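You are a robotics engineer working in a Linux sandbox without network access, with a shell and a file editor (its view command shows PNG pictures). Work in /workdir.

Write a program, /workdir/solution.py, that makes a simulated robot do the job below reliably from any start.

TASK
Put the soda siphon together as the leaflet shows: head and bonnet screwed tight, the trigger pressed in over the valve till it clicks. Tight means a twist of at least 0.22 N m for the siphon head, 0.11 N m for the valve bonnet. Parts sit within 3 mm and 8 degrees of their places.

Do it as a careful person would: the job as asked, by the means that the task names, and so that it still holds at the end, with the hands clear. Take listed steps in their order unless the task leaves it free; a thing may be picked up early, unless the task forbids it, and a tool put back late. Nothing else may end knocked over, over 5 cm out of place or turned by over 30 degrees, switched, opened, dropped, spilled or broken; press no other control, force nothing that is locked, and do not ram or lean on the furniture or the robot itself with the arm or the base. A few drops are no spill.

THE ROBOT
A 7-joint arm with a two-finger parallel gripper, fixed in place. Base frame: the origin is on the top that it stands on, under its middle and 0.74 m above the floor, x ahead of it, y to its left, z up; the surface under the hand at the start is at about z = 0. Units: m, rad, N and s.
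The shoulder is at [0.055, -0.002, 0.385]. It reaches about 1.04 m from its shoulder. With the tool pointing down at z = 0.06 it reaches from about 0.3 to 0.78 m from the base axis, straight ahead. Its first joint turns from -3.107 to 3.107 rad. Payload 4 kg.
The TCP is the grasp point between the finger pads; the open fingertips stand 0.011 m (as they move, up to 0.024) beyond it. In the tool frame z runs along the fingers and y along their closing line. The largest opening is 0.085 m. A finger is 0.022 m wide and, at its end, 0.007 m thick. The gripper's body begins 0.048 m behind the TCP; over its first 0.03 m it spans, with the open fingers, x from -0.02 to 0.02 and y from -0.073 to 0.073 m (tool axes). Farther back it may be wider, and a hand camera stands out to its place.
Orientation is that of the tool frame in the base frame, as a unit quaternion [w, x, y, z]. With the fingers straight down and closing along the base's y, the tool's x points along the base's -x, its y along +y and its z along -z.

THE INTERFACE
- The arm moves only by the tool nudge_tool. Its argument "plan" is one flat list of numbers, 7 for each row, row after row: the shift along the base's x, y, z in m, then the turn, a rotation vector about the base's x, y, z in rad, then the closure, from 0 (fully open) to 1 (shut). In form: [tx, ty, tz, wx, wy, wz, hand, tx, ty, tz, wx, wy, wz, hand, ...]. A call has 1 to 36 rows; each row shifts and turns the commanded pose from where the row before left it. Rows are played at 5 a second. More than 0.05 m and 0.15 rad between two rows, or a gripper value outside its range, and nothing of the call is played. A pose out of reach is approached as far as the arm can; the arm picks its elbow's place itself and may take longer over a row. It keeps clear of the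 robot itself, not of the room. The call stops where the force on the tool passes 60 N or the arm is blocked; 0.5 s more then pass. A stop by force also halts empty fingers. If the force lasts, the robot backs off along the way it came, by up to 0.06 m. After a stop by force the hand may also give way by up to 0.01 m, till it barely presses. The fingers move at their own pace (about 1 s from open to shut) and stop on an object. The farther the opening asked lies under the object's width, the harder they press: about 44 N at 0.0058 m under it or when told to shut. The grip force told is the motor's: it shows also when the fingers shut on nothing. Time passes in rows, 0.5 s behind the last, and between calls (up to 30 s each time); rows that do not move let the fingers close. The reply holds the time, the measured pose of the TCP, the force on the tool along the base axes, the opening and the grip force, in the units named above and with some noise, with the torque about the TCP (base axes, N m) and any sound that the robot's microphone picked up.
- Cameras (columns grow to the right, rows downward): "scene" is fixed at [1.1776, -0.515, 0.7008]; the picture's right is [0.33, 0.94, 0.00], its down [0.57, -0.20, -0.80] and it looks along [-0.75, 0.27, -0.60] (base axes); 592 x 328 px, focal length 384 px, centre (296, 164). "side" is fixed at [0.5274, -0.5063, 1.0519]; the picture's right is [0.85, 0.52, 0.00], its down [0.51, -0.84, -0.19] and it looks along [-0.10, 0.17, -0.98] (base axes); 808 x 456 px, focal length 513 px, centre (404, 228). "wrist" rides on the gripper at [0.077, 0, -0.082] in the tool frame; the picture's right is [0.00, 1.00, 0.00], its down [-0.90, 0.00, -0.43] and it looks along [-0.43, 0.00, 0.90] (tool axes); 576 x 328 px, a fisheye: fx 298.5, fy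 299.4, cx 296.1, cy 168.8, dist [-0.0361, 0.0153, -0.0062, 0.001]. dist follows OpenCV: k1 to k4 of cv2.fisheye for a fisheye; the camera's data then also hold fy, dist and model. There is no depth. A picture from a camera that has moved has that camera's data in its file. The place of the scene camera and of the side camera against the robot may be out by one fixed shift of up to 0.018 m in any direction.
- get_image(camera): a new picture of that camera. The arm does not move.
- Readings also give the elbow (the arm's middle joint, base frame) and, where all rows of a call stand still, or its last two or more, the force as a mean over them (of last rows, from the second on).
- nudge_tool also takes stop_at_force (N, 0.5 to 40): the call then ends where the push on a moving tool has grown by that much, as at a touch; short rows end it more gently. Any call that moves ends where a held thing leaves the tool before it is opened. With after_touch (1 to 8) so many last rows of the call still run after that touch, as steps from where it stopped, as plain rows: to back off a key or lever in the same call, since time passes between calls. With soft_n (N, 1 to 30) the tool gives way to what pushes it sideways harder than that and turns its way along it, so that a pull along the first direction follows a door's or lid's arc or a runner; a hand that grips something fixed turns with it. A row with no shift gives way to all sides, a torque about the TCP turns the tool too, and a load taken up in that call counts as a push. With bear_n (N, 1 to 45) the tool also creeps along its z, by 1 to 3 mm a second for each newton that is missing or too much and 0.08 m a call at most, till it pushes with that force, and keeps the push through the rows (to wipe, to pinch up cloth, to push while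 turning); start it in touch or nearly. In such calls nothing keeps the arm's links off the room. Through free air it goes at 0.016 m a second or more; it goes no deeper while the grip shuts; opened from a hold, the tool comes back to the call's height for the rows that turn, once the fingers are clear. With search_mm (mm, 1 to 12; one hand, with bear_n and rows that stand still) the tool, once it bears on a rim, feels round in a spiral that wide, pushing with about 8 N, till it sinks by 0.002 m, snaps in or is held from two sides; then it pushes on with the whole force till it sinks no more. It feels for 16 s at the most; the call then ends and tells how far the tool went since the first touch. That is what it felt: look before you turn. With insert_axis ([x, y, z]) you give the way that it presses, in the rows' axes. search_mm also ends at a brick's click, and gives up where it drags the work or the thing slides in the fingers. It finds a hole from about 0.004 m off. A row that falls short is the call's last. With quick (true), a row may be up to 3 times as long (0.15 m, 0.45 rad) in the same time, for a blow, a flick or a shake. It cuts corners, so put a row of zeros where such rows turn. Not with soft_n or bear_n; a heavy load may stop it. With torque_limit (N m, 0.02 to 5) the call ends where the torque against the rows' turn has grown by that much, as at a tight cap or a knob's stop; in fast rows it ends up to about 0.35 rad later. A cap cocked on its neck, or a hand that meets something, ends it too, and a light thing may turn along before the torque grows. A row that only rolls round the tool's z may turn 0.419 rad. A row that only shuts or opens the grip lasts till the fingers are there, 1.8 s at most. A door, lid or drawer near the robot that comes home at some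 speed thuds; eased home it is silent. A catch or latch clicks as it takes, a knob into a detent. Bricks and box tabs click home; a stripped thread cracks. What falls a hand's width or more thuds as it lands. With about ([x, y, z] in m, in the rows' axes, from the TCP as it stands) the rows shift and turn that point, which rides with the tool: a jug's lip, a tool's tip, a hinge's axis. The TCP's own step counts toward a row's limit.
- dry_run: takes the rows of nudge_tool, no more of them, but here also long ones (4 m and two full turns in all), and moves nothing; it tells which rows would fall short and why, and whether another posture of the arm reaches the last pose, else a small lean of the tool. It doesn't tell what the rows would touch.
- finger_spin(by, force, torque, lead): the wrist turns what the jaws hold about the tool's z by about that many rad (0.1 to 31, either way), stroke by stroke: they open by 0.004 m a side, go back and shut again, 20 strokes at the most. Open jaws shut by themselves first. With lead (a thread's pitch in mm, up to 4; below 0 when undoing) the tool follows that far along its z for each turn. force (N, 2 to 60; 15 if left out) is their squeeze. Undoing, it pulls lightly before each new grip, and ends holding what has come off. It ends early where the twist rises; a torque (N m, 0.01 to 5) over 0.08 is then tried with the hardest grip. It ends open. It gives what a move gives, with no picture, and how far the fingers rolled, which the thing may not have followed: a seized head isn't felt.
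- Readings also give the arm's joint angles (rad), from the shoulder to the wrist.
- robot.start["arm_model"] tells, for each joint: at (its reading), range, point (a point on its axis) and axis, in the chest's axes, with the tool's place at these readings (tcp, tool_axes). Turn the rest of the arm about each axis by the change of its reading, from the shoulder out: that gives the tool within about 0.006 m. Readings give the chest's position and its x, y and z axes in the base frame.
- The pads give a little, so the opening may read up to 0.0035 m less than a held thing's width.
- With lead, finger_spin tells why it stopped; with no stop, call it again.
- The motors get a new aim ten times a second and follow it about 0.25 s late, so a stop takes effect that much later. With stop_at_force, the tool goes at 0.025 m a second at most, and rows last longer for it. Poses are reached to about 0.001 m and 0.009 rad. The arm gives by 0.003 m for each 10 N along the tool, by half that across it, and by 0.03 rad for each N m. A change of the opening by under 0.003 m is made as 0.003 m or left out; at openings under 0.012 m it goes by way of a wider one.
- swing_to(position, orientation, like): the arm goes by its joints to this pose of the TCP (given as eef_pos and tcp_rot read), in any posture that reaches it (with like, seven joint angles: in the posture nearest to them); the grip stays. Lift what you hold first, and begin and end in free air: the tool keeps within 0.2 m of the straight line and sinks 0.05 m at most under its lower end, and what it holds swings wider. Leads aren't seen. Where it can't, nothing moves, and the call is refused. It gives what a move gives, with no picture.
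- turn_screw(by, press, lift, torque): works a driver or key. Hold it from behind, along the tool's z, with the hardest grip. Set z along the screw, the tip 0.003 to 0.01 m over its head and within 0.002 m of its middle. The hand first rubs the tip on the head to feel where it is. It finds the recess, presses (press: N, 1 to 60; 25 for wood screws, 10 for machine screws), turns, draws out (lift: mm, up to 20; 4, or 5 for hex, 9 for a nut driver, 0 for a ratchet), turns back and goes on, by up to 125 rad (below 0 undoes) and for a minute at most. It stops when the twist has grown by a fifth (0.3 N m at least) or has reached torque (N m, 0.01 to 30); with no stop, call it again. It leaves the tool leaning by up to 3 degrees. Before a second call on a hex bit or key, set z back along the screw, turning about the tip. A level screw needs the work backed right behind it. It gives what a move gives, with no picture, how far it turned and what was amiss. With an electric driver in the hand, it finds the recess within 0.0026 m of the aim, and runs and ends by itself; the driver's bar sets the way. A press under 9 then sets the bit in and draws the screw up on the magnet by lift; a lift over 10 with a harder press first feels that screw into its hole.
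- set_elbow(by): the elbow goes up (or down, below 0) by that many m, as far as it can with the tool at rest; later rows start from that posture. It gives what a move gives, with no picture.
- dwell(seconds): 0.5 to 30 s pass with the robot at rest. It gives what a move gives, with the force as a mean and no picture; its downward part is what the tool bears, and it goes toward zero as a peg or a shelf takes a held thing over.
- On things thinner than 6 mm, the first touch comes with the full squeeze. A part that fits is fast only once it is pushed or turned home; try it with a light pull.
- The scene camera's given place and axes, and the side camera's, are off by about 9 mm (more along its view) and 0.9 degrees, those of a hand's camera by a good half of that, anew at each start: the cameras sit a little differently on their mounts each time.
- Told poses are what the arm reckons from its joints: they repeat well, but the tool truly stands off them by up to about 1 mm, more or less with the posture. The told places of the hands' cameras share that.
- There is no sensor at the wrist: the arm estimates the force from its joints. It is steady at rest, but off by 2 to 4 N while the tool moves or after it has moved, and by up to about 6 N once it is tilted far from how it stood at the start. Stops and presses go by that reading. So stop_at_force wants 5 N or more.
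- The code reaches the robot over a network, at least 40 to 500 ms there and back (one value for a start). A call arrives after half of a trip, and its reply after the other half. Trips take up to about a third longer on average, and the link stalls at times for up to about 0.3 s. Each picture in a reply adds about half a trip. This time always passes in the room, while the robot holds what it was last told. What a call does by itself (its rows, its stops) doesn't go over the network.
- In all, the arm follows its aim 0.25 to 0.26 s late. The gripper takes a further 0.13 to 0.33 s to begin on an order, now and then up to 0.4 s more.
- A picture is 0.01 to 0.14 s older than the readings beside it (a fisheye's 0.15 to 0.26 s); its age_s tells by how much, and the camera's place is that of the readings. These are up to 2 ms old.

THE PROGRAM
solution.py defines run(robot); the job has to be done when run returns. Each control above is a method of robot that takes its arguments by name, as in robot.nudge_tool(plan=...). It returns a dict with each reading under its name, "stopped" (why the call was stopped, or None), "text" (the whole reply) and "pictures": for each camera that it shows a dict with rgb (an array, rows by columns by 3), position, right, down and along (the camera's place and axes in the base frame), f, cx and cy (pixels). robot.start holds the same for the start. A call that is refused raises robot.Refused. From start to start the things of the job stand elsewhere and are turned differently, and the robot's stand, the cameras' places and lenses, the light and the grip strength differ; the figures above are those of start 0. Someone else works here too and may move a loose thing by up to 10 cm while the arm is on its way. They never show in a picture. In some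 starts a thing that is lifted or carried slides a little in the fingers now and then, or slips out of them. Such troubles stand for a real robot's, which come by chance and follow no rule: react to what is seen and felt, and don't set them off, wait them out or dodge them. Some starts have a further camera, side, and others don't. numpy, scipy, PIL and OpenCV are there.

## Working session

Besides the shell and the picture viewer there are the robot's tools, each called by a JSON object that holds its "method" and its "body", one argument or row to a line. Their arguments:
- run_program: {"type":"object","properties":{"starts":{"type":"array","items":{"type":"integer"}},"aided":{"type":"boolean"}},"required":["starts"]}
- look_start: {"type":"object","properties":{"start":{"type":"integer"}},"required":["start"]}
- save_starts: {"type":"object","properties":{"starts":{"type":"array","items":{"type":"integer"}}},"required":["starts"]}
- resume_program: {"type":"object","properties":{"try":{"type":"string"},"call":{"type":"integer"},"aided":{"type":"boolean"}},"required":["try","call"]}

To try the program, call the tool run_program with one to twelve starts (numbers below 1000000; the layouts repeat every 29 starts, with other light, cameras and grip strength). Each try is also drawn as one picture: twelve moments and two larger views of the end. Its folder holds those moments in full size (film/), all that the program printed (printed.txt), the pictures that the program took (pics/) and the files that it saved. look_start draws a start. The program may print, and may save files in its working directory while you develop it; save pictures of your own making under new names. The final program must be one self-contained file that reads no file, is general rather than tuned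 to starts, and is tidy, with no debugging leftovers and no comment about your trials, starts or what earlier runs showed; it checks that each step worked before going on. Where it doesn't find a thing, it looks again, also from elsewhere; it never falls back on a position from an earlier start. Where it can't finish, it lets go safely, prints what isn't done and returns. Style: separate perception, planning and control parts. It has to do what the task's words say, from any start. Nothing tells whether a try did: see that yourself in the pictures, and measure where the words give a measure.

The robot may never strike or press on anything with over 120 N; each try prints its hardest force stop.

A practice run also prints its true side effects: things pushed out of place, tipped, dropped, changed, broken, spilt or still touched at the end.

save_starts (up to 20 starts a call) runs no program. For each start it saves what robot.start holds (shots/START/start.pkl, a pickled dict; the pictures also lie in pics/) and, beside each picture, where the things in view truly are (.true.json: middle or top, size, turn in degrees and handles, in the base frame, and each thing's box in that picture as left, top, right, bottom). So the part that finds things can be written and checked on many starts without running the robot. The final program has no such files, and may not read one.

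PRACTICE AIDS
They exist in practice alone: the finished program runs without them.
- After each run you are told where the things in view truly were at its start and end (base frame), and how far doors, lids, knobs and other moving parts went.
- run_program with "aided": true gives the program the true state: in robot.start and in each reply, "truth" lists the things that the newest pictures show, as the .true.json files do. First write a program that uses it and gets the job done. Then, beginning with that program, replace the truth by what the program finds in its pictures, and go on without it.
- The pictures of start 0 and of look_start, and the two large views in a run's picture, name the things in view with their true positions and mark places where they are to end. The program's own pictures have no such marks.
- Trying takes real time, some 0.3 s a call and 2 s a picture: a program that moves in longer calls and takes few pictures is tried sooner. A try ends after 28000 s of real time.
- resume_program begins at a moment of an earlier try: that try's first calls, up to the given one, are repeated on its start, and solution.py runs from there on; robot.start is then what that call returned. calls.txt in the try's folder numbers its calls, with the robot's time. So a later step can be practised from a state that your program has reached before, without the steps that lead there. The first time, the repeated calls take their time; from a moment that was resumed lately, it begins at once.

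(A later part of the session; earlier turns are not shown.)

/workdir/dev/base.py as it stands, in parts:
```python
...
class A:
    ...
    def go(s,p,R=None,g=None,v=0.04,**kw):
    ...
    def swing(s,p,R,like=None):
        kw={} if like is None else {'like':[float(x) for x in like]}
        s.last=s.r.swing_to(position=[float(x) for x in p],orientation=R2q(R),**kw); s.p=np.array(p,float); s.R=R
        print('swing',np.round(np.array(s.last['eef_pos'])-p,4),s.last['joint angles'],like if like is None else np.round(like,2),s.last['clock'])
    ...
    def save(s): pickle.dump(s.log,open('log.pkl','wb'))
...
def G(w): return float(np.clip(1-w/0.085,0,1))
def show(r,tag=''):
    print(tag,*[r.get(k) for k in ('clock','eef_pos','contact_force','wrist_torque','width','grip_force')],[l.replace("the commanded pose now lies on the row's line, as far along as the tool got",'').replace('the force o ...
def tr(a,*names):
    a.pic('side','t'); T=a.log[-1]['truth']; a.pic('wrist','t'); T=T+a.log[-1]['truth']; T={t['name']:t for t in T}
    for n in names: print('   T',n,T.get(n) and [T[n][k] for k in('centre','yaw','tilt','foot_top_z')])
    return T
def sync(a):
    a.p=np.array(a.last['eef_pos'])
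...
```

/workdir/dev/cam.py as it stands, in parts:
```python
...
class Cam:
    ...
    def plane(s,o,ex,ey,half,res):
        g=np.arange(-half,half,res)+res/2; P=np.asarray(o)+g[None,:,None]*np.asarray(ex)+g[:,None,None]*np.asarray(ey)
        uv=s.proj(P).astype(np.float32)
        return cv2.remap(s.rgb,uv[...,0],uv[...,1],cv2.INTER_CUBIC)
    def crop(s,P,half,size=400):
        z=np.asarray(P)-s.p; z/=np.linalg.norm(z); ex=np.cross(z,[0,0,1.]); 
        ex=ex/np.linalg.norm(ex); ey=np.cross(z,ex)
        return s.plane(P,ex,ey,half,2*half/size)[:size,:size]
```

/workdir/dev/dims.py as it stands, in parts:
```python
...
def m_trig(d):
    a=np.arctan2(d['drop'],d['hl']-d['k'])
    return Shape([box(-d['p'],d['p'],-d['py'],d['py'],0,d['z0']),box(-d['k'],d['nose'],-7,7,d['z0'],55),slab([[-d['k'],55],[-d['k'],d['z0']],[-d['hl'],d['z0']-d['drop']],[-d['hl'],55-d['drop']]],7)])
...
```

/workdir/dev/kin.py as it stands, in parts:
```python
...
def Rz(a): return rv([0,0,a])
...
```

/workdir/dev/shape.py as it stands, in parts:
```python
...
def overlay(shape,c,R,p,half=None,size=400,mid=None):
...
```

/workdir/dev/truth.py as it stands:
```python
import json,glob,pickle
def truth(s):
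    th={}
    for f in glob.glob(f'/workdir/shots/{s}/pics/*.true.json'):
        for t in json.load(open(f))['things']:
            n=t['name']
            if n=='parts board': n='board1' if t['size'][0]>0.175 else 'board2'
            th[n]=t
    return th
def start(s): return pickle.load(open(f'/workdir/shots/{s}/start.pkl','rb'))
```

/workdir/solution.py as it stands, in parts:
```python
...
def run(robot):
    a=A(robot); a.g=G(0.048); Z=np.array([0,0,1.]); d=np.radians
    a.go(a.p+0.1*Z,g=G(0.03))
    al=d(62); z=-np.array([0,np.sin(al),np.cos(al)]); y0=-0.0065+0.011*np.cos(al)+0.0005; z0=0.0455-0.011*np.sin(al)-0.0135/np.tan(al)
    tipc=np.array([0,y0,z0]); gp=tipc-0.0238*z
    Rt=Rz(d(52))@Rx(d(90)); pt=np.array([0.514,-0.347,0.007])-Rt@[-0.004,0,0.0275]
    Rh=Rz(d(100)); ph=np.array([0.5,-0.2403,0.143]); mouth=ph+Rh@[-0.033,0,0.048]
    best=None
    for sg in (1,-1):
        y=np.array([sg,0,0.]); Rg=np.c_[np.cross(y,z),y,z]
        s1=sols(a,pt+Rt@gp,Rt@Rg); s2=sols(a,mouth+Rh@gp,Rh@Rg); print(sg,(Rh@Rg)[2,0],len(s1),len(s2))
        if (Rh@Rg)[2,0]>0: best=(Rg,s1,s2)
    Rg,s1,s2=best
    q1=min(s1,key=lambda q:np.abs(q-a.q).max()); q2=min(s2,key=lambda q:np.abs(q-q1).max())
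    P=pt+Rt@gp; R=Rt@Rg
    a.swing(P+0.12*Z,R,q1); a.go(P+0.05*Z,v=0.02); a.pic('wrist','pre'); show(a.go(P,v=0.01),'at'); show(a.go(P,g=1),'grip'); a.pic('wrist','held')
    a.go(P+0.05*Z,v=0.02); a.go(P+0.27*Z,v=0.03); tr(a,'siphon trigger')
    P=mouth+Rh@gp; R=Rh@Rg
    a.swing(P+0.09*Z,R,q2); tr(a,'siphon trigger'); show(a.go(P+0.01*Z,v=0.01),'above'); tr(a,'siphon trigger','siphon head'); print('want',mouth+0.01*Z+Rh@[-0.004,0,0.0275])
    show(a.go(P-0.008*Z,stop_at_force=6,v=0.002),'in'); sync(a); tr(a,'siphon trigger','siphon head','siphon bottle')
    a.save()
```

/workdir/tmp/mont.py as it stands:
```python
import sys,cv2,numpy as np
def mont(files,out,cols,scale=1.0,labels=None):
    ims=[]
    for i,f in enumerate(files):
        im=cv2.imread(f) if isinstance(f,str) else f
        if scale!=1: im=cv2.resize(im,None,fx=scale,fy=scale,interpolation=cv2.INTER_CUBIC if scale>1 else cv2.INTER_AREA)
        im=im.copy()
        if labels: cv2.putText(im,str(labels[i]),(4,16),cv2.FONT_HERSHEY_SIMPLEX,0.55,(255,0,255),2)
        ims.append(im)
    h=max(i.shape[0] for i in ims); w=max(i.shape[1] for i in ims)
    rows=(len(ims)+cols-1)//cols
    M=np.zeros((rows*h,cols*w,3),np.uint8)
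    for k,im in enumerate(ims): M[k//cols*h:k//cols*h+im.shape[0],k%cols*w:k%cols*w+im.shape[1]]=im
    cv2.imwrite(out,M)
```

{"method": "resume_program", "body": {
  "try": "018_start8",
  "call": 240,
  "aided": true
}}

```text
start 8: the program crashed; ended at 512 s after 1 calls; force stops 0; side effects: none; picture: runs/019_start8/film.png
truly, at the start (base frame, m): dip tube middle [0.208, -0.304, 0.078], turned -18.0 degrees; neck seal middle [0.265, -0.323, 0.027], turned -18.0 degrees; valve stem middle [0.351, -0.321, 0.035], turned 16.0 degrees; valve spring middle [0.676, -0.377, 0.012], turned 101.0 degrees; siphon head middle [0.453, -0.408, 0.016], turned -25.0 degrees; valve bonnet middle [0.608, -0.193, 0.011], turned -32.0 degrees; siphon trigger middle [0.607, -0.341, 0.007], turned 50.0 degrees; siphon bottle middle [0.5, -0.24, 0.078], turned 0.0 degrees; parts board middle [0.265, -0.323, 0.036], turned -18.0 degrees
truly, at the end (base frame, m): siphon head middle [0.498, -0.229, 0.172], turned 100.0 degrees; valve bonnet middle [0.5, -0.24, 0.203], turned -106.0 degrees; siphon trigger middle [0.514, -0.347, 0.007], turned 52.0 degrees; siphon bottle middle [0.5, -0.24, 0.078], turned -1.0 degrees; parts board middle [0.74, -0.2, 0.017], turned 0.0 degrees; parts board middle [0.265, -0.323, 0.036], turned -18.0 degrees
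1 -0.8829475928589269 0 7
-1 0.8829475928589269 0 7
Traceback (most recent call last):
  File "solution.py", line 16, in run
    q1=min(s1,key=lambda q:np.abs(q-a.q).max()); q2=min(s2,key=lambda q:np.abs(q-q1).max())
ValueError: min() iterable argument is empty
```

```bash
cd /workdir && sed -i 's/al=d(62)/al=d(72)/' solution.py
```

```text
(no output)
```

{"method": "resume_program", "body": {
  "try": "018_start8",
  "call": 240,
  "aided": true
}}

```text
start 8: the program ran to its end; ended at 542 s after 20 calls; force stops 0; side effects: none; picture: runs/020_start8/film.png
truly, at the start (base frame, m): dip tube middle [0.208, -0.304, 0.078], turned -18.0 degrees; neck seal middle [0.265, -0.323, 0.027], turned -18.0 degrees; valve stem middle [0.351, -0.321, 0.035], turned 16.0 degrees; valve spring middle [0.676, -0.377, 0.012], turned 101.0 degrees; siphon head middle [0.453, -0.408, 0.016], turned -25.0 degrees; valve bonnet middle [0.608, -0.193, 0.011], turned -32.0 degrees; siphon trigger middle [0.607, -0.341, 0.007], turned 50.0 degrees; siphon bottle middle [0.5, -0.24, 0.078], turned 0.0 degrees; parts board middle [0.265, -0.323, 0.036], turned -18.0 degrees
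truly, at the end (base frame, m): valve stem middle [0.5, -0.241, 0.2], turned -27.0 degrees; siphon head middle [0.498, -0.229, 0.172], turned 100.0 degrees; valve bonnet middle [0.5, -0.24, 0.203], turned -106.0 degrees; siphon trigger middle [0.525, -0.339, 0.007], turned 50.0 degrees; siphon bottle middle [0.5, -0.24, 0.078], turned -1.0 degrees; parts board middle [0.265, -0.323, 0.036], turned -18.0 degrees; parts board middle [0.74, -0.2, 0.017], turned 0.0 degrees; leaflet middle [0.4, 0.05, 0.133], turned -1.0 degrees
1 -0.9510565162951535 8 4
-1 0.9510565162951535 9 4
swing [-0.0002 -0.0002  0.0008] [-0.476, 1.176, 0.532, 0.812, -0.452, 1.557, 0.202] [-0.49  1.36  0.51  0.8  -0.5   1.4   0.2 ] 513.9
err [ 0.0006 -0.0021  0.0116] None
at 518.5 [0.5253, -0.3524, 0.0386] [-3.7, 3.9, 18.5] [-0.58, 0.86, 0.03] 0.0308 1.6 []
err [ 0.0002 -0.007   0.0126] None
grip 520.4 [0.5249, -0.3573, 0.0396] [-4.6, -2.1, 17.4] [-0.63, 0.45, -0.07] 0.0 31.5 []
   T siphon trigger [[0.525, -0.339, 0.007], 50.0, 90, [0.0, 0.014]]
swing [-0.0005 -0.0001  0.0001] [-1.756, 0.881, -0.846, 2.154, 1.569, -0.606, -0.262] [-1.85  1.32 -1.03  2.13  1.45 -0.28  0.17] 534.4
   T siphon trigger [[0.525, -0.339, 0.007], 50.0, 90, [0.0, 0.014]]
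above 537.8 [0.4859, -0.2765, 0.2386] [2.1, -0.2, -0.3] [-0.36, -0.08, -0.02] 0.0 31.2 []
   T siphon trigger [[0.525, -0.339, 0.007], 50.0, 90, [0.0, 0.014]]
   T siphon head [[0.498, -0.229, 0.172], 100.0, 0, [0.143, 0.201]]
want [ 0.50642498 -0.27673789  0.2285    ]
in 541.1 [0.4857, -0.2764, 0.2207] [1.5, -1.5, 0.6] [-0.29, 0.09, 0.24] 0.0 30.6 []
   T siphon trigger [[0.525, -0.339, 0.007], 50.0, 90, [0.0, 0.014]]
   T siphon head [[0.498, -0.229, 0.172], 100.0, 0, [0.143, 0.201]]
   T siphon bottle [[0.5, -0.24, 0.078], -1.0, 0, [0.0, 0.155]]
```

```bash
cd /workdir && python - <<'EOF'
s=open('solution.py').read()
s=s.replace("Rt=Rz(d(52))@Rx(d(90)); pt=np.array([0.514,-0.347,0.007])","T=tr(a,'siphon trigger')['siphon trigger']; Rt=Rz(d(T['yaw']))@Rx(d(90)); pt=np.array(T['centre'])")
open('solution.py','w').write(s)
EOF
```

```text
(no output)
```

{"method": "resume_program", "body": {
  "try": "018_start8",
  "call": 240,
  "aided": true
}}

```text
start 8: the program ran to its end; ended at 543 s after 22 calls; force stops 0; side effects: none; picture: runs/021_start8/film.png
truly, at the start (base frame, m): dip tube middle [0.208, -0.304, 0.078], turned -18.0 degrees; neck seal middle [0.265, -0.323, 0.027], turned -18.0 degrees; valve stem middle [0.351, -0.321, 0.035], turned 16.0 degrees; valve spring middle [0.676, -0.377, 0.012], turned 101.0 degrees; siphon head middle [0.453, -0.408, 0.016], turned -25.0 degrees; valve bonnet middle [0.608, -0.193, 0.011], turned -32.0 degrees; siphon trigger middle [0.607, -0.341, 0.007], turned 50.0 degrees; siphon bottle middle [0.5, -0.24, 0.078], turned 0.0 degrees; parts board middle [0.265, -0.323, 0.036], turned -18.0 degrees
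truly, at the end (base frame, m): valve stem middle [0.5, -0.241, 0.2], turned -27.0 degrees; siphon head middle [0.498, -0.229, 0.172], turned 100.0 degrees; valve bonnet middle [0.5, -0.24, 0.203], turned -106.0 degrees; siphon trigger middle [0.52, -0.343, 0.007], turned 51.0 degrees; siphon bottle middle [0.5, -0.24, 0.078], turned -1.0 degrees; parts board middle [0.265, -0.323, 0.036], turned -18.0 degrees; parts board middle [0.74, -0.2, 0.017], turned 0.0 degrees; leaflet middle [0.4, 0.05, 0.133], turned -1.0 degrees
   T siphon trigger [[0.514, -0.347, 0.007], 52.0, 90, [0.0, 0.014]]
1 -0.9510565162951535 8 4
-1 0.9510565162951535 9 4
swing [ 0.0001  0.     -0.    ] [-0.478, 1.183, 0.531, 0.799, -0.45, 1.567, 0.197] [-0.49  1.36  0.51  0.8  -0.5   1.4   0.2 ] 514.7
err [ 0.0011 -0.002   0.0118] None
at 519.3 [0.5258, -0.3523, 0.0388] [-4.9, 3.0, 19.1] [-0.41, 0.37, -0.11] 0.0308 2.4 []
err [ 0.0026 -0.0036  0.0097] None
grip 521.2 [0.5273, -0.3539, 0.0367] [-1.6, -0.9, 12.7] [-0.25, -0.06, -0.12] 0.0 30.7 []
   T siphon trigger [[0.52, -0.343, 0.007], 51.0, 90, [0.0, 0.014]]
swing [-0.      0.0005  0.0002] [-1.756, 0.887, -0.85, 2.15, 1.581, -0.602, -0.274] [-1.85  1.32 -1.03  2.13  1.45 -0.28  0.17] 535.8
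   T siphon trigger [[0.52, -0.343, 0.007], 51.0, 90, [0.0, 0.014]]
above 539.1 [0.4862, -0.2764, 0.2393] [1.5, 0.6, -0.8] [-0.35, -0.16, 0.06] 0.0 31.4 []
   T siphon trigger [[0.52, -0.343, 0.007], 51.0, 90, [0.0, 0.014]]
   T siphon head [[0.498, -0.229, 0.172], 100.0, 0, [0.143, 0.201]]
want [ 0.50642498 -0.27673789  0.2285    ]
in 542.5 [0.486, -0.2763, 0.2206] [2.2, -0.2, -0.3] [-0.32, -0.11, 0.12] 0.0 31.3 []
   T siphon trigger [[0.52, -0.343, 0.007], 51.0, 90, [0.0, 0.014]]
   T siphon head [[0.498, -0.229, 0.172], 100.0, 0, [0.143, 0.201]]
   T siphon bottle [[0.5, -0.24, 0.078], -1.0, 0, [0.0, 0.155]]
```

```bash
cd /workdir && python - <<'EOF'
import sys,pickle; sys.path[:0]=['tmp','dev']
from mont import *; from dims import *
L=[e for e in pickle.load(open('runs/021_start8/log.pkl','rb')) if e['cam']=='wrist']
d=np.radians; x=np.array([-0.0038,0.002,-0.002,0.003,0,0.004])
Rt=Rz(d(52))@Rx(d(90)); pt=np.array([0.514,-0.347,0.007])-Rt@[-0.004,0,0.0275]
ims=[]
for e in L[:3]:
    c=Cam(e['pic'],x); ims.append(overlay(m_trig(D_trig),c,Rt,pt,0.07,450))
mont(ims,'tmp/m1.png',3)
EOF
```

```text
(no output)
```

View /workdir/tmp/m1.png

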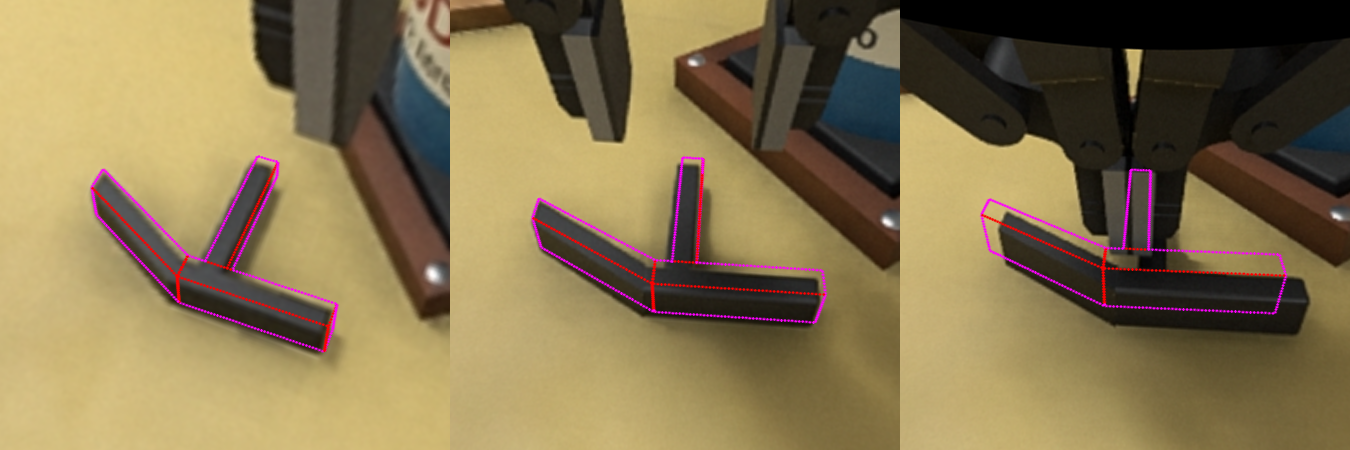

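```bash
cd /workdir && python - <<'EOF'
s=open('solution.py').read()
s=s.replace("z0=0.0455-","z0=0.0385-").replace("g=G(0.03)","g=G(0.016)")
open('solution.py','w').write(s)
EOF
```

```text
(no output)
```

{"method": "resume_program", "body": {
  "try": "018_start8",
  "call": 240,
  "aided": true
}}

```text
start 8: the program crashed; ended at 527 s after 14 calls; force stops 0; side effects: sif lever is still touched; picture: runs/022_start8/film.png
truly, at the start (base frame, m): dip tube middle [0.208, -0.304, 0.078], turned -18.0 degrees; neck seal middle [0.265, -0.323, 0.027], turned -18.0 degrees; valve stem middle [0.351, -0.321, 0.035], turned 16.0 degrees; valve spring middle [0.676, -0.377, 0.012], turned 101.0 degrees; siphon head middle [0.453, -0.408, 0.016], turned -25.0 degrees; valve bonnet middle [0.608, -0.193, 0.011], turned -32.0 degrees; siphon trigger middle [0.607, -0.341, 0.007], turned 50.0 degrees; siphon bottle middle [0.5, -0.24, 0.078], turned 0.0 degrees; parts board middle [0.265, -0.323, 0.036], turned -18.0 degrees
truly, at the end (base frame, m): valve stem middle [0.5, -0.241, 0.2], turned -27.0 degrees; siphon head middle [0.498, -0.229, 0.172], turned 100.0 degrees; valve bonnet middle [0.5, -0.24, 0.203], turned -106.0 degrees; siphon trigger middle [0.515, -0.347, 0.277], turned 52.0 degrees; siphon bottle middle [0.5, -0.24, 0.078], turned -1.0 degrees; parts board middle [0.265, -0.323, 0.036], turned -18.0 degrees; parts board middle [0.74, -0.2, 0.017], turned 0.0 degrees
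   T siphon trigger [[0.514, -0.347, 0.007], 52.0, 90, [0.0, 0.014]]
1 -0.9510565162951535 8 5
-1 0.9510565162951535 9 5
swing [ 0.0001 -0.0002  0.0004] [-0.469, 1.161, 0.529, 0.852, -0.447, 1.539, 0.211] [-0.47  1.34  0.51  0.85 -0.5   1.37  0.22] 514.7
at 519.3 [0.5191, -0.3455, 0.0274] [0.6, 0.4, -1.1] [-0.14, 0.1, -0.03] 0.016 0.1 []
grip 521.2 [0.5191, -0.3456, 0.0275] [0.6, 0.5, -1.0] [-0.16, 0.11, -0.02] 0.0082 38.9 []
   T siphon trigger [[0.515, -0.347, 0.277], 52.0, 90, [0.27, 0.284]]
Traceback (most recent call last):
  File "solution.py", line 21, in run
    a.swing(P+0.09*Z,R,q2); tr(a,'siphon trigger'); show(a.go(P+0.01*Z,v=0.01),'above'); tr(a,'siphon trigger','siphon head'); print('want',mouth+0.01*Z+Rh@[-0.004,0,0.0275])
    ~~~~~~~^^^^^^^^^^^^^^^
  File "/workdir/dev/base.py", line 22, in swing
    s.last=s.r.swing_to(position=[float(x) for x in p],orientation=R2q(R),**kw); s.p=np.array(p,float); s.R=R
           ~~~~~~~~~~~~^^^^^^^^^^^^^^^^^^^^^^^^^^^^^^^^^^^^^^^^^^^^^^^^^^^^^^^^
Refused: it found no way there; nothing moved
```

```bash
cd /workdir && tail -2 runs/022_start8/calls.txt; cat > solution.py <<'EOF'
import sys; sys.path.insert(0,'/workdir/dev')
from base import *
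def run(robot):
    a=A(robot); a.g=1; Z=np.array([0,0,1.]); d=np.radians
    al=d(72); z=-np.array([0,np.sin(al),np.cos(al)]); y0=-0.0065+0.011*np.cos(al)+0.0005; z0=0.0385-0.011*np.sin(al)-0.0135/np.tan(al)
    gp=np.array([0,y0,z0])-0.0238*z
    Rh=Rz(d(100)); ph=np.array([0.5,-0.2403,0.143]); mouth=ph+Rh@[-0.033,0,0.048]
    y=np.array([-1,0,0.]); Rg=np.c_[np.cross(y,z),y,z]
    P=mouth+Rh@gp; R=Rh@Rg
    a.swing(P+0.09*Z,R); tr(a,'siphon trigger'); show(a.go(P+0.01*Z,v=0.01),'above'); tr(a,'siphon trigger','siphon head'); print('want',mouth+0.01*Z+Rh@[-0.004,0,0.0275])
    show(a.go(P-0.008*Z,stop_at_force=6,v=0.002),'in'); sync(a); tr(a,'siphon trigger','siphon head','siphon bottle')
    a.save()
EOF
```

```text
252 526.2 s get_image
253 526.5 s get_image
```

{"method": "resume_program", "body": {
  "try": "022_start8",
  "call": 253,
  "aided": true
}}

```text
start 8: the program ran to its end; ended at 543 s after 9 calls; force stops 0; side effects: sif lever is still touched; picture: runs/023_start8/film.png
truly, at the start (base frame, m): dip tube middle [0.208, -0.304, 0.078], turned -18.0 degrees; neck seal middle [0.265, -0.323, 0.027], turned -18.0 degrees; valve stem middle [0.351, -0.321, 0.035], turned 16.0 degrees; valve spring middle [0.676, -0.377, 0.012], turned 101.0 degrees; siphon head middle [0.453, -0.408, 0.016], turned -25.0 degrees; valve bonnet middle [0.608, -0.193, 0.011], turned -32.0 degrees; siphon trigger middle [0.607, -0.341, 0.007], turned 50.0 degrees; siphon bottle middle [0.5, -0.24, 0.078], turned 0.0 degrees; parts board middle [0.265, -0.323, 0.036], turned -18.0 degrees
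truly, at the end (base frame, m): valve stem middle [0.5, -0.241, 0.2], turned -27.0 degrees; siphon head middle [0.498, -0.229, 0.172], turned 100.0 degrees; valve bonnet middle [0.5, -0.24, 0.203], turned -106.0 degrees; siphon trigger middle [0.506, -0.276, 0.216], turned 100.0 degrees; siphon bottle middle [0.5, -0.24, 0.078], turned -1.0 degrees; parts board middle [0.265, -0.323, 0.036], turned -18.0 degrees; parts board middle [0.74, -0.2, 0.017], turned 0.0 degrees; leaflet middle [0.4, 0.05, 0.133], turned -1.0 degrees
swing [-0.0004 -0.     -0.0003] [-0.883, 0.717, 0.41, 2.185, -1.737, 1.468, 2.806] None 535.6
   T siphon trigger [[0.507, -0.276, 0.31], 100.0, 0, [0.282, 0.337]]
above 538.9 [0.4862, -0.2764, 0.232] [2.0, 0.0, -0.2] [-0.37, -0.07, 0.21] 0.0082 38.3 []
   T siphon trigger [[0.507, -0.276, 0.23], 100.0, 0, [0.202, 0.257]]
   T siphon head [[0.498, -0.229, 0.172], 100.0, 0, [0.143, 0.201]]
want [ 0.50642498 -0.27673789  0.2285    ]
in 542.6 [0.4852, -0.2765, 0.2177] [2.4, 0.7, -0.4] [-0.4, -0.05, 0.09] 0.0082 39.0 ['stopped in row 10: force; ']
   T siphon trigger [[0.506, -0.276, 0.216], 100.0, 1, [0.188, 0.243]]
   T siphon head [[0.498, -0.229, 0.172], 100.0, 0, [0.143, 0.201]]
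   T siphon bottle [[0.5, -0.24, 0.078], -1.0, 0, [0.0, 0.155]]
```

```bash
cd /workdir && python - <<'EOF'
import sys,pickle; sys.path[:0]=['tmp','dev']
from mont import *; from dims import *
L=[e for e in pickle.load(open('runs/023_start8/log.pkl','rb')) if e['cam']=='wrist']
x=np.array([-0.0038,0.002,-0.002,0.003,0,0.004])
ims=[]
for e in L[:3]:
    c=Cam(e['pic'],x); ims.append(c.crop([0.506,-0.272,0.2],0.05,500)[...,::-1])
mont(ims,'tmp/m1.png',3)
EOF
```

```text
(no output)
```

View /workdir/tmp/m1.png

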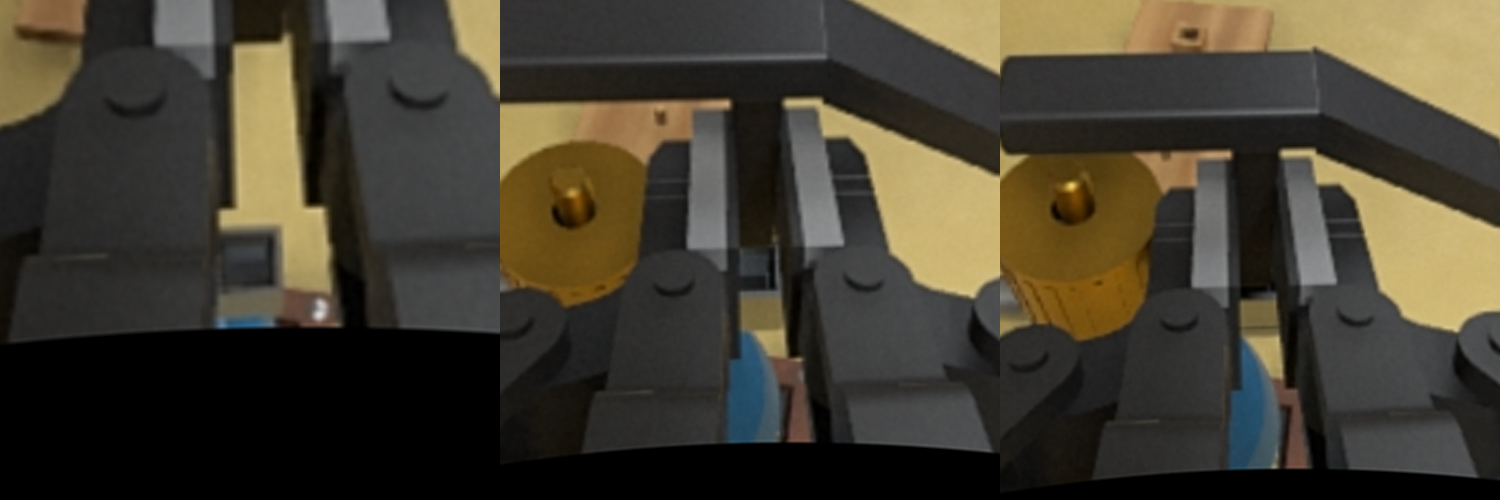

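```bash
cd /workdir && tail -1 runs/023_start8/calls.txt; cat > solution.py <<'EOF'
import sys; sys.path.insert(0,'/workdir/dev')
from base import *
def run(robot):
    a=A(robot); a.g=1; Z=np.array([0,0,1.]); d=np.radians
    r=robot.nudge_tool(plan=[0,0,0,0,0,0,1]*10,bear_n=10,search_mm=3,insert_axis=[0,0,-1]); a.last=r; show(r,'search'); tr(a,'siphon trigger','siphon bottle')
    r=robot.nudge_tool(plan=[0,0,0,0,0,0,1]*15,bear_n=25,insert_axis=[0,0,-1]); a.last=r; show(r,'bear'); tr(a,'siphon trigger','siphon bottle')
    a.save()
EOF
```

```text
262 543.2 s get_image
```

{"method": "resume_program", "body": {
  "try": "023_start8",
  "call": 262,
  "aided": true
}}

```text
start 8: the program ran to its end; ended at 552 s after 6 calls; force stops 0; side effects: sif lever is still touched; picture: runs/024_start8/film.png
truly, at the start (base frame, m): dip tube middle [0.208, -0.304, 0.078], turned -18.0 degrees; neck seal middle [0.265, -0.323, 0.027], turned -18.0 degrees; valve stem middle [0.351, -0.321, 0.035], turned 16.0 degrees; valve spring middle [0.676, -0.377, 0.012], turned 101.0 degrees; siphon head middle [0.453, -0.408, 0.016], turned -25.0 degrees; valve bonnet middle [0.608, -0.193, 0.011], turned -32.0 degrees; siphon trigger middle [0.607, -0.341, 0.007], turned 50.0 degrees; siphon bottle middle [0.5, -0.24, 0.078], turned 0.0 degrees; parts board middle [0.265, -0.323, 0.036], turned -18.0 degrees
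truly, at the end (base frame, m): valve stem middle [0.501, -0.241, 0.2], turned -26.0 degrees; siphon head middle [0.498, -0.23, 0.172], turned 100.0 degrees; valve bonnet middle [0.5, -0.241, 0.203], turned -105.0 degrees; siphon trigger middle [0.506, -0.275, 0.206], turned 101.0 degrees; siphon bottle middle [0.5, -0.241, 0.078], turned 0.0 degrees; parts board middle [0.265, -0.323, 0.036], turned -18.0 degrees; parts board middle [0.74, -0.2, 0.017], turned 0.0 degrees; leaflet middle [0.4, 0.05, 0.133], turned -1.0 degrees
search 546.7 [0.4846, -0.2764, 0.21] [1.4, -0.2, 1.2] [-0.36, -0.01, 0.18] 0.0082 38.8 ['the tool went since the first touch: [-0.0007, -0.0002, -0.0077]', 'stopped in row 10: it sank and bears again, or is held from two sides; the commanded pose is now the measured one']
   T siphon trigger [[0.506, -0.275, 0.208], 101.0, 1, [0.18, 0.236]]
   T siphon bottle [[0.5, -0.24, 0.078], 0.0, 0, [0.0, 0.155]]
bear 551.0 [0.4853, -0.2763, 0.2078] [-2.7, 2.3, 23.9] [-0.38, -0.26, 0.15] 0.0082 39.1 ['heard: snap']
   T siphon trigger [[0.506, -0.275, 0.206], 101.0, 0, [0.179, 0.234]]
   T siphon bottle [[0.5, -0.241, 0.078], 0.0, 0, [0.0, 0.155]]
```

```bash
cd /workdir && cat > tmp/plot.py <<'EOF'
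import sys; sys.path[:0]=['tmp','dev']
from mont import *; from truth import *; from cam import *
col={'dip tube':(255,0,255),'neck seal':(0,0,255),'valve stem':(0,160,255),'valve spring':(0,160,0),'siphon head':(128,128,128),'valve bonnet':(0,90,160),'siphon trigger':(0,0,0),'siphon bottle':(255,0,0)}
im=np.full((800,800,3),255,np.uint8)
f=lambda p:(int((p[0]+0.1)*700),int((0.45-p[1])*700))
for r in (0.2,0.4,0.6,0.8): cv2.circle(im,f((0,0)),int(r*700),(200,200,200))
cv2.line(im,f((0,0)),f((1,0)),(200,200,200))
for s in range(29):
    T=truth(s)
    for k,v in T.items():
        if k in col: cv2.circle(im,f(v['centre']),4,col[k],-1)
        else:
            c=np.array(v['centre'][:2]); R=Rz(np.radians(v['yaw']))[:2,:2]; h=np.array(v['size'][:2])/2
            cv2.polylines(im,[np.array([f(c+R@(h*q)) for q in ((1,1),(1,-1),(-1,-1),(-1,1))])],True,(230,200,150) if k=='leaflet' else (170,200,230))
    st=start(s); print(s,np.round(st['eef_pos'],2),T['siphon bottle']['centre'][:2],T['siphon bottle']['yaw'],T['siphon bottle']['foot_top_z'],np.round(st['pictures']['scene']['position'],2),'side' in st['pictures'])
cv2.imwrite('tmp/m1.png',im)
EOF
python tmp/plot.py
```

```text
0 [ 0.22 -0.4   0.35] [0.45, -0.24] 0.0 [0.0, 0.155] [ 1.18 -0.52  0.7 ] True
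1 [0.39 0.16 0.34] [0.5, -0.14] 0.0 [0.0, 0.155] [-0.03 -0.58  1.18] True
2 [ 0.36 -0.37  0.36] [0.29, -0.488] -45.0 [0.0, 0.155] [ 0.28 -1.44  0.96] True
3 [0.46 0.28 0.35] [0.55, -0.01] 180.0 [0.0, 0.155] [1.04 0.49 0.76] True
4 [ 0.42 -0.36  0.33] [0.5, -0.24] 0.0 [0.0, 0.155] [ 1.12 -0.61  0.74] True
5 [ 0.54 -0.06  0.27] [0.45, -0.14] 0.0 [0.0, 0.155] [-0.01 -0.58  0.76] TrueTraceback (most recent call last):
  File "/workdir/tmp/plot.py", line 15, in <module>
    st=start(s); print(s,np.round(st['eef_pos'],2),T['siphon bottle']['centre'][:2],T['siphon bottle']['yaw'],T['siphon bottle']['foot_top_z'],np.round(st['pictures']['scene']['position'],2),'side' in st['pictures'])
                                                   ~^^^^^^^^^^^^^^^^^
KeyError: 'siphon bottle'
```

View /workdir/tmp/m1.png

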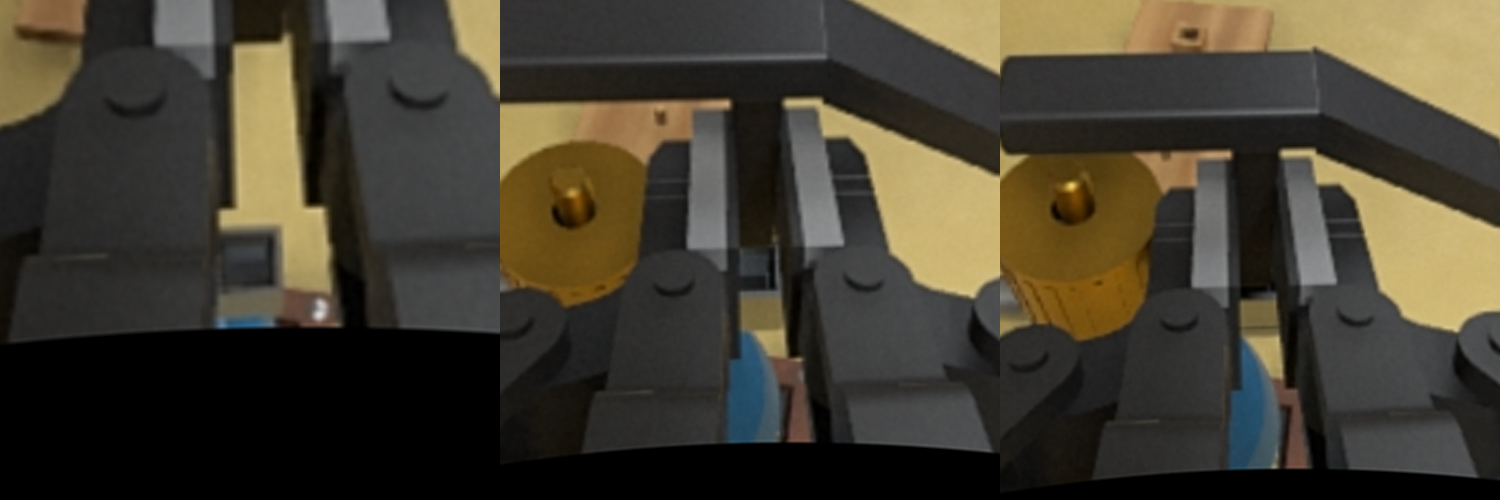

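```bash
cd /workdir && sed -i "s/    st=start(s); print.*/    st=start(s); b=T.get('siphon bottle',{'centre':[],'yaw':None}); print(s,np.round(st['eef_pos'],2),b['centre'][:2],b['yaw'],'side' in st['pictures'],9-len([k for k in T if k in col])-1,end=' | ')/" tmp/plot.py && python tmp/plot.py
```

```text
0 [ 0.22 -0.4   0.35] [0.45, -0.24] 0.0 True 0 | 1 [0.39 0.16 0.34] [0.5, -0.14] 0.0 True 0 | 2 [ 0.36 -0.37  0.36] [0.29, -0.488] -45.0 True 0 | 3 [0.46 0.28 0.35] [0.55, -0.01] 180.0 True 0 | 4 [ 0.42 -0.36  0.33] [0.5, -0.24] 0.0 True 0 | 5 [ 0.54 -0.06  0.27] [0.45, -0.14] 0.0 True 0 | 6 [0.32 0.4  0.38] [] None True 1 | 7 [ 0.18 -0.51  0.28] [0.255, -0.453] -45.0 True 0 | 8 [ 0.41 -0.35  0.32] [0.5, -0.24] 0.0 True 0 | 9 [ 0.35 -0.3   0.33] [0.4, -0.24] 0.0 True 0 | 10 [ 0.54 -0.    0.3 ] [0.4, -0.24] 0.0 True 0 | 11 [ 0.48 -0.33  0.32] [0.4, -0.14] 0.0 True 0 | 12 [0.37 0.26 0.29] [0.55, 0.19] 180.0 True 0 | 13 [ 0.46 -0.02  0.36] [0.45, -0.24] 0.0 True 0 | 14 [ 0.51 -0.2   0.33] [0.5, -0.14] 0.0 True 0 | 15 [0.53 0.12 0.32] [] None True 1 | 16 [-0.1  -0.45  0.28] [] None True 1 | 17 [ 0.53 -0.14  0.31] [0.5, -0.19] 0.0 True 0 | 18 [0.52 0.07 0.38] [] None True 1 | 19 [0.41 0.15 0.36] [0.452, 0.255] 45.0 True 0 | 20 [ 0.27 -0.37  0.36] [0.45, -0.24] 0.0 True 0 | 21 [ 0.32 -0.31  0.32] [0.55, -0.24] 0.0 True 0 | 22 [ 0.51 -0.2   0.38] [0.4, -0.19] 0.0 True 0 | 23 [0.52 0.15 0.36] [0.4, -0.14] 0.0 True 0 | 24 [ 0.28 -0.36  0.34] [] None True 1 | 25 [ 0.53 -0.05  0.32] [0.55, 0.19] 180.0 True 0 | 26 [ 0.5  -0.04  0.32] [0.55, -0.14] 0.0 True 0 | 27 [ 0.25 -0.38  0.35] [0.45, -0.24] 0.0 True 0 | 28 [ 0.46 -0.24  0.37] [0.325, -0.453] -45.0 True 0 | 
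```

View /workdir/tmp/m1.png

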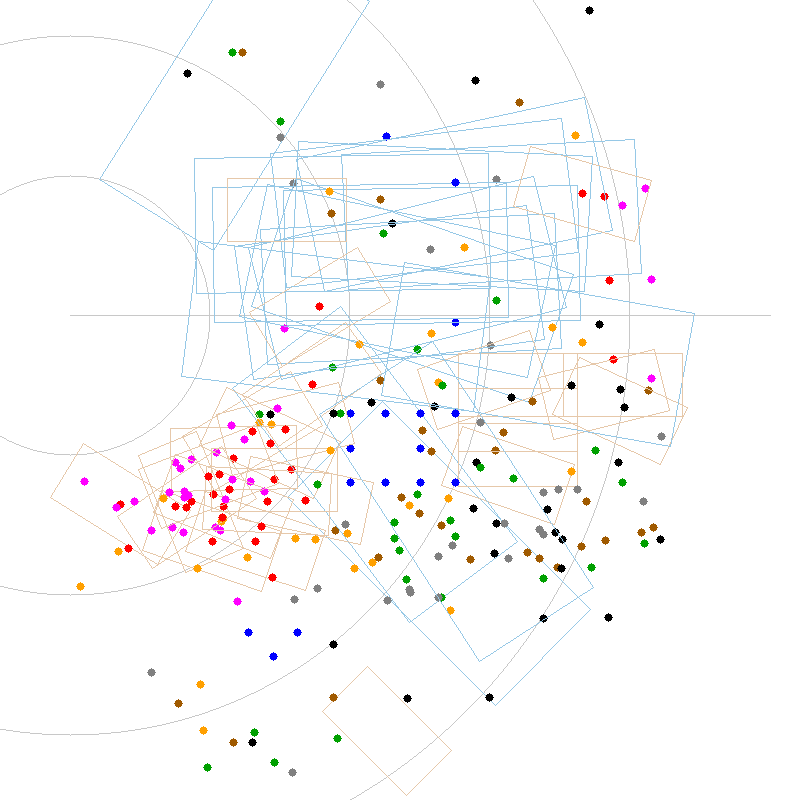

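```bash
cd /workdir && cat > tmp/plot.py <<'EOF'
import sys; sys.path[:0]=['tmp','dev']
from mont import *; from truth import *; from cam import *
ims=[];L=[]
for s in (0,1,2,3,6,12,15,16,19,21,24,25):
    st=start(s); acc=None
    for k in ('scene','side'):
        c=Cam(st['pictures'][k]); o=np.array([0.4,-0.1,0]); im=c.plane(o,[1,0,0],[0,-1,0],0.95,0.005)
        if acc is None: acc=im
        else: m=im.sum(2)>0; acc[m]=im[m]
    acc=acc[...,::-1].copy(); f=lambda p:(int((p[0]-0.4+0.95)*200),int((0.95-0.1-p[1])*200))
    for r in (0.02,0.5): cv2.circle(acc,f((0,0)),int(r*200),(255,0,255))
    ims.append(acc);L.append(s)
mont(ims,'tmp/m1.png',4,labels=L)
EOF
python tmp/plot.py
```

```text
(no output)
```

View /workdir/tmp/m1.png

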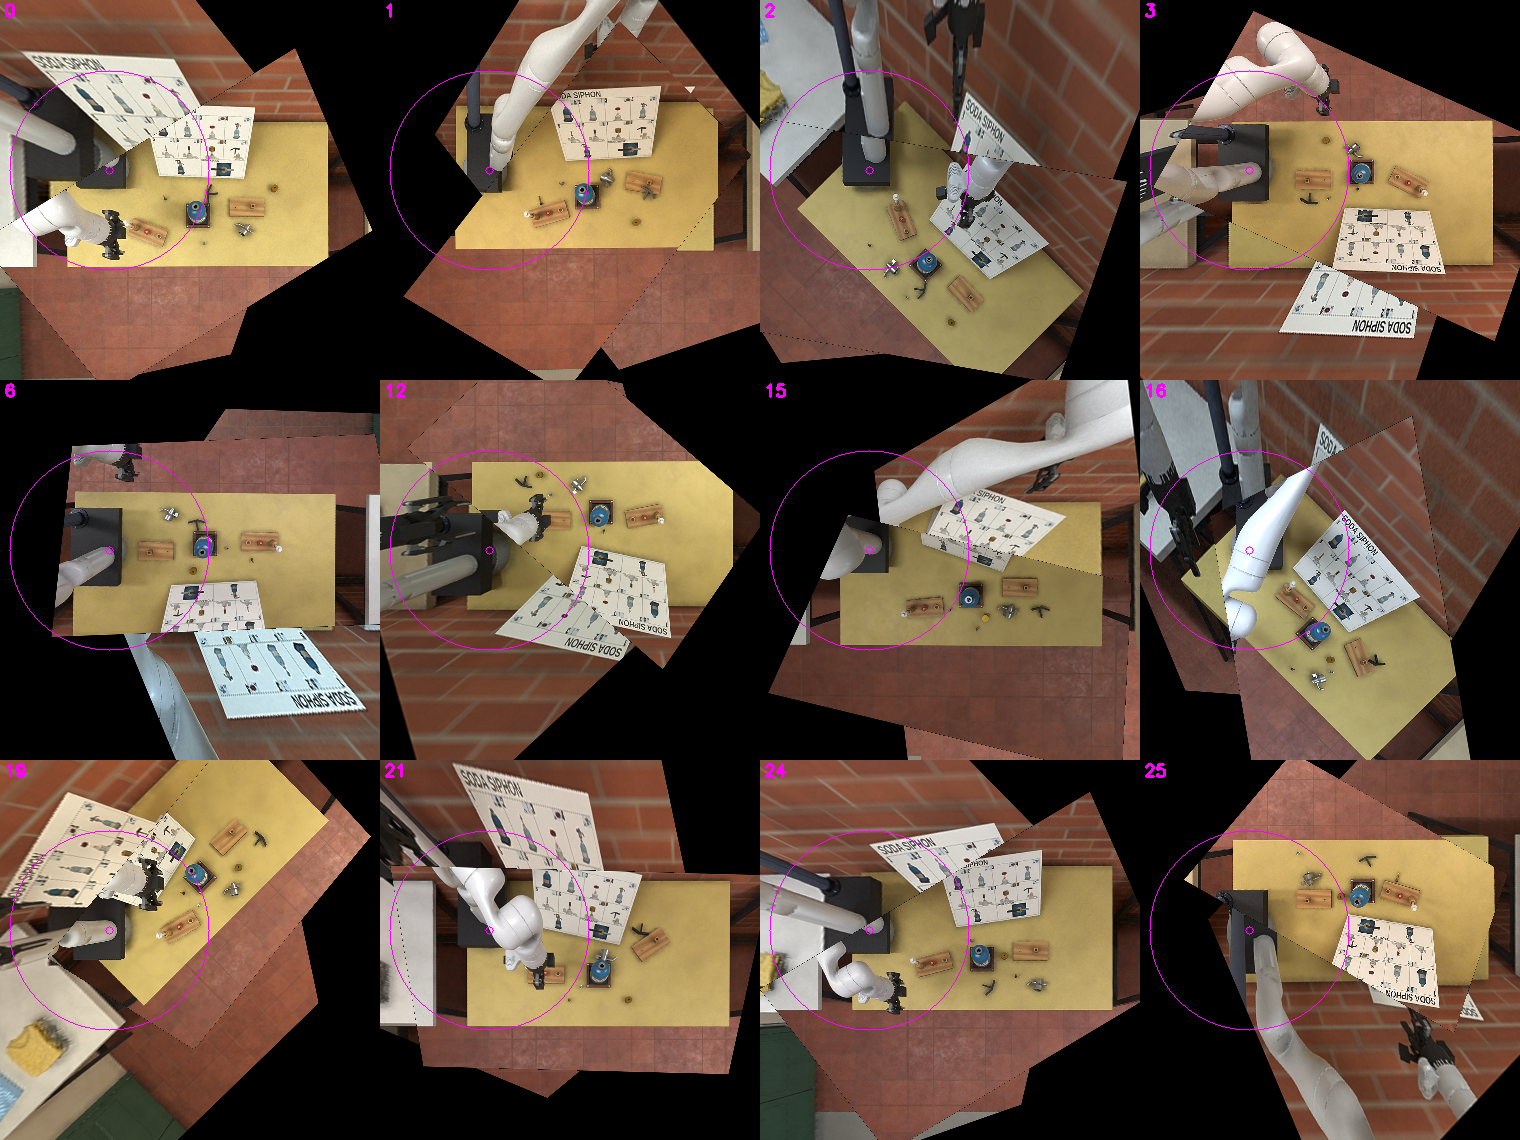

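```bash
mkdir -p /workdir/src && cd /workdir && df -h . | tail -1 && ls runs/023_start8/pics | head -4 && cat runs/023_start8/pics/$(ls runs/023_start8/pics | grep wrist.json | head -1) | head -c 700; echo; python - <<'EOF'
import sys; sys.path.insert(0,'dev')
from truth import *; from kin import *
st=start(8); print([k for k in st]); m=st['arm_model']; k=Kin(st)
p,R,P,A=k.fk(np.zeros(7)); np.set_printoptions(precision=4,suppress=True); print(p,R,P,A,sep='\n')
for s in (6,15): print([t for t in truth(s)])
w=st['pictures']['wrist']; print({a:b for a,b in w.items() if a!='rgb'}); print(st['eef_pos'],st['tcp_rot'])
for s in range(0,29,4):
    st=start(s); w=st['pictures']['wrist']; R=q2R(st['tcp_rot']); print(R.T@(np.array(w['position'])-st['eef_pos']),R.T@w['along'],R.T@w['right'])
EOF
```

```text
/dev/vda        252G  1.9G   80G   3% /
305_wrist.json
305_wrist.png
308_side.json
308_side.png
{"position": [0.5979, -0.4073, 0.3505], "right": [-0.614, -0.7893, -0.0025], "down": [-0.5723, 0.443, 0.6902], "along": [-0.5437, 0.4252, -0.7237], "f": 298.5, "cx": 296.1, "cy": 168.8, "fy": 299.4, "dist": [-0.0361, 0.0153, -0.0062, 0.001], "model": "fisheye", "age_s": 0.207}
['stopped', 'text', 'clock', 'eef_pos', 'tcp_rot', 'contact_force', 'wrist_torque', 'width', 'grip_force', 'joint angles', 'elbow', 'chest position', 'chest axes', 'pictures', 'arm_model']
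[0.0598 0.0014 1.4293]
[[-1.     -0.0004  0.0001]
 [ 0.0004 -1.      0.    ]
 [ 0.0001  0.      1.    ]]
[[ 0.0598  0.0001  0.2564]
 [ 0.0597 -0.0053  0.3847]
 [ 0.0598 -0.0117  0.5951]
 [ 0.0598 -0.0053  0.8055]
 [ 0.0598  0.0011  1.0139]
 [ 0.0598  0.0012  1.1198]
 [ 0.0598  0.0014  1.2872]]
[[ 0.      0.      1.    ]
 [ 0.0003  1.      0.    ]
 [ 0.      0.     -1.    ]
 [ 0.0003  1.      0.    ]
 [-0.0001  0.     -1.    ]
 [ 0.0003  1.      0.    ]
 [-0.0001 -0.     -1.    ]]
['dip tube', 'neck seal', 'valve stem', 'valve spring', 'siphon head', 'valve bonnet', 'siphon trigger']
['dip tube', 'neck seal', 'valve stem', 'valve spring', 'siphon head', 'valve bonnet', 'siphon trigger', 'leaflet']
{'position': array([ 0.3338, -0.3553,  0.4032]), 'right': array([-0.0005,  1.    ,  0.0008]), 'down': array([0.9028, 0.0002, 0.4301]), 'along': array([ 0.4301,  0.001 , -0.9028]), 'f': 298.5, 'cx': 296.1, 'cy': 168.8, 'fy': 299.4, 'dist': array([-0.0361,  0.0153, -0.0062,  0.001 ]), 'model': 'fisheye', 'age_s': 0.204}
[0.412, -0.3548, 0.3215] [0.0, 0.0, 1.0, 0.0]
[ 0.078  -0.0002 -0.0816] [-0.4296 -0.0011  0.903 ] [-0.0018  1.      0.0004]
[ 0.0777 -0.0001 -0.0818] [-0.4302  0.0006  0.9027] [-0.0002  1.     -0.0008]
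[ 0.0782 -0.0005 -0.0817] [-0.4301  0.001   0.9028] [ 0.0005  1.     -0.0008]
[ 0.0781 -0.0002 -0.0819] [-0.4305 -0.0013  0.9027] [-0.0021  1.      0.0004]
[ 0.0786 -0.0005 -0.0813] [-0.4299 -0.0018  0.9029] [0.0008 1.     0.0025]
[ 0.0783 -0.0005 -0.0817] [-0.4298 -0.0005  0.9029] [-0.0003  1.      0.0005]
[ 0.0779 -0.0002 -0.0818] [-0.4316 -0.0013  0.9021] [-0.0007  1.      0.0012]
[ 0.0779 -0.0005 -0.0818] [-0.4312 -0.0027  0.9023] [-0.0014  1.      0.0023]
```

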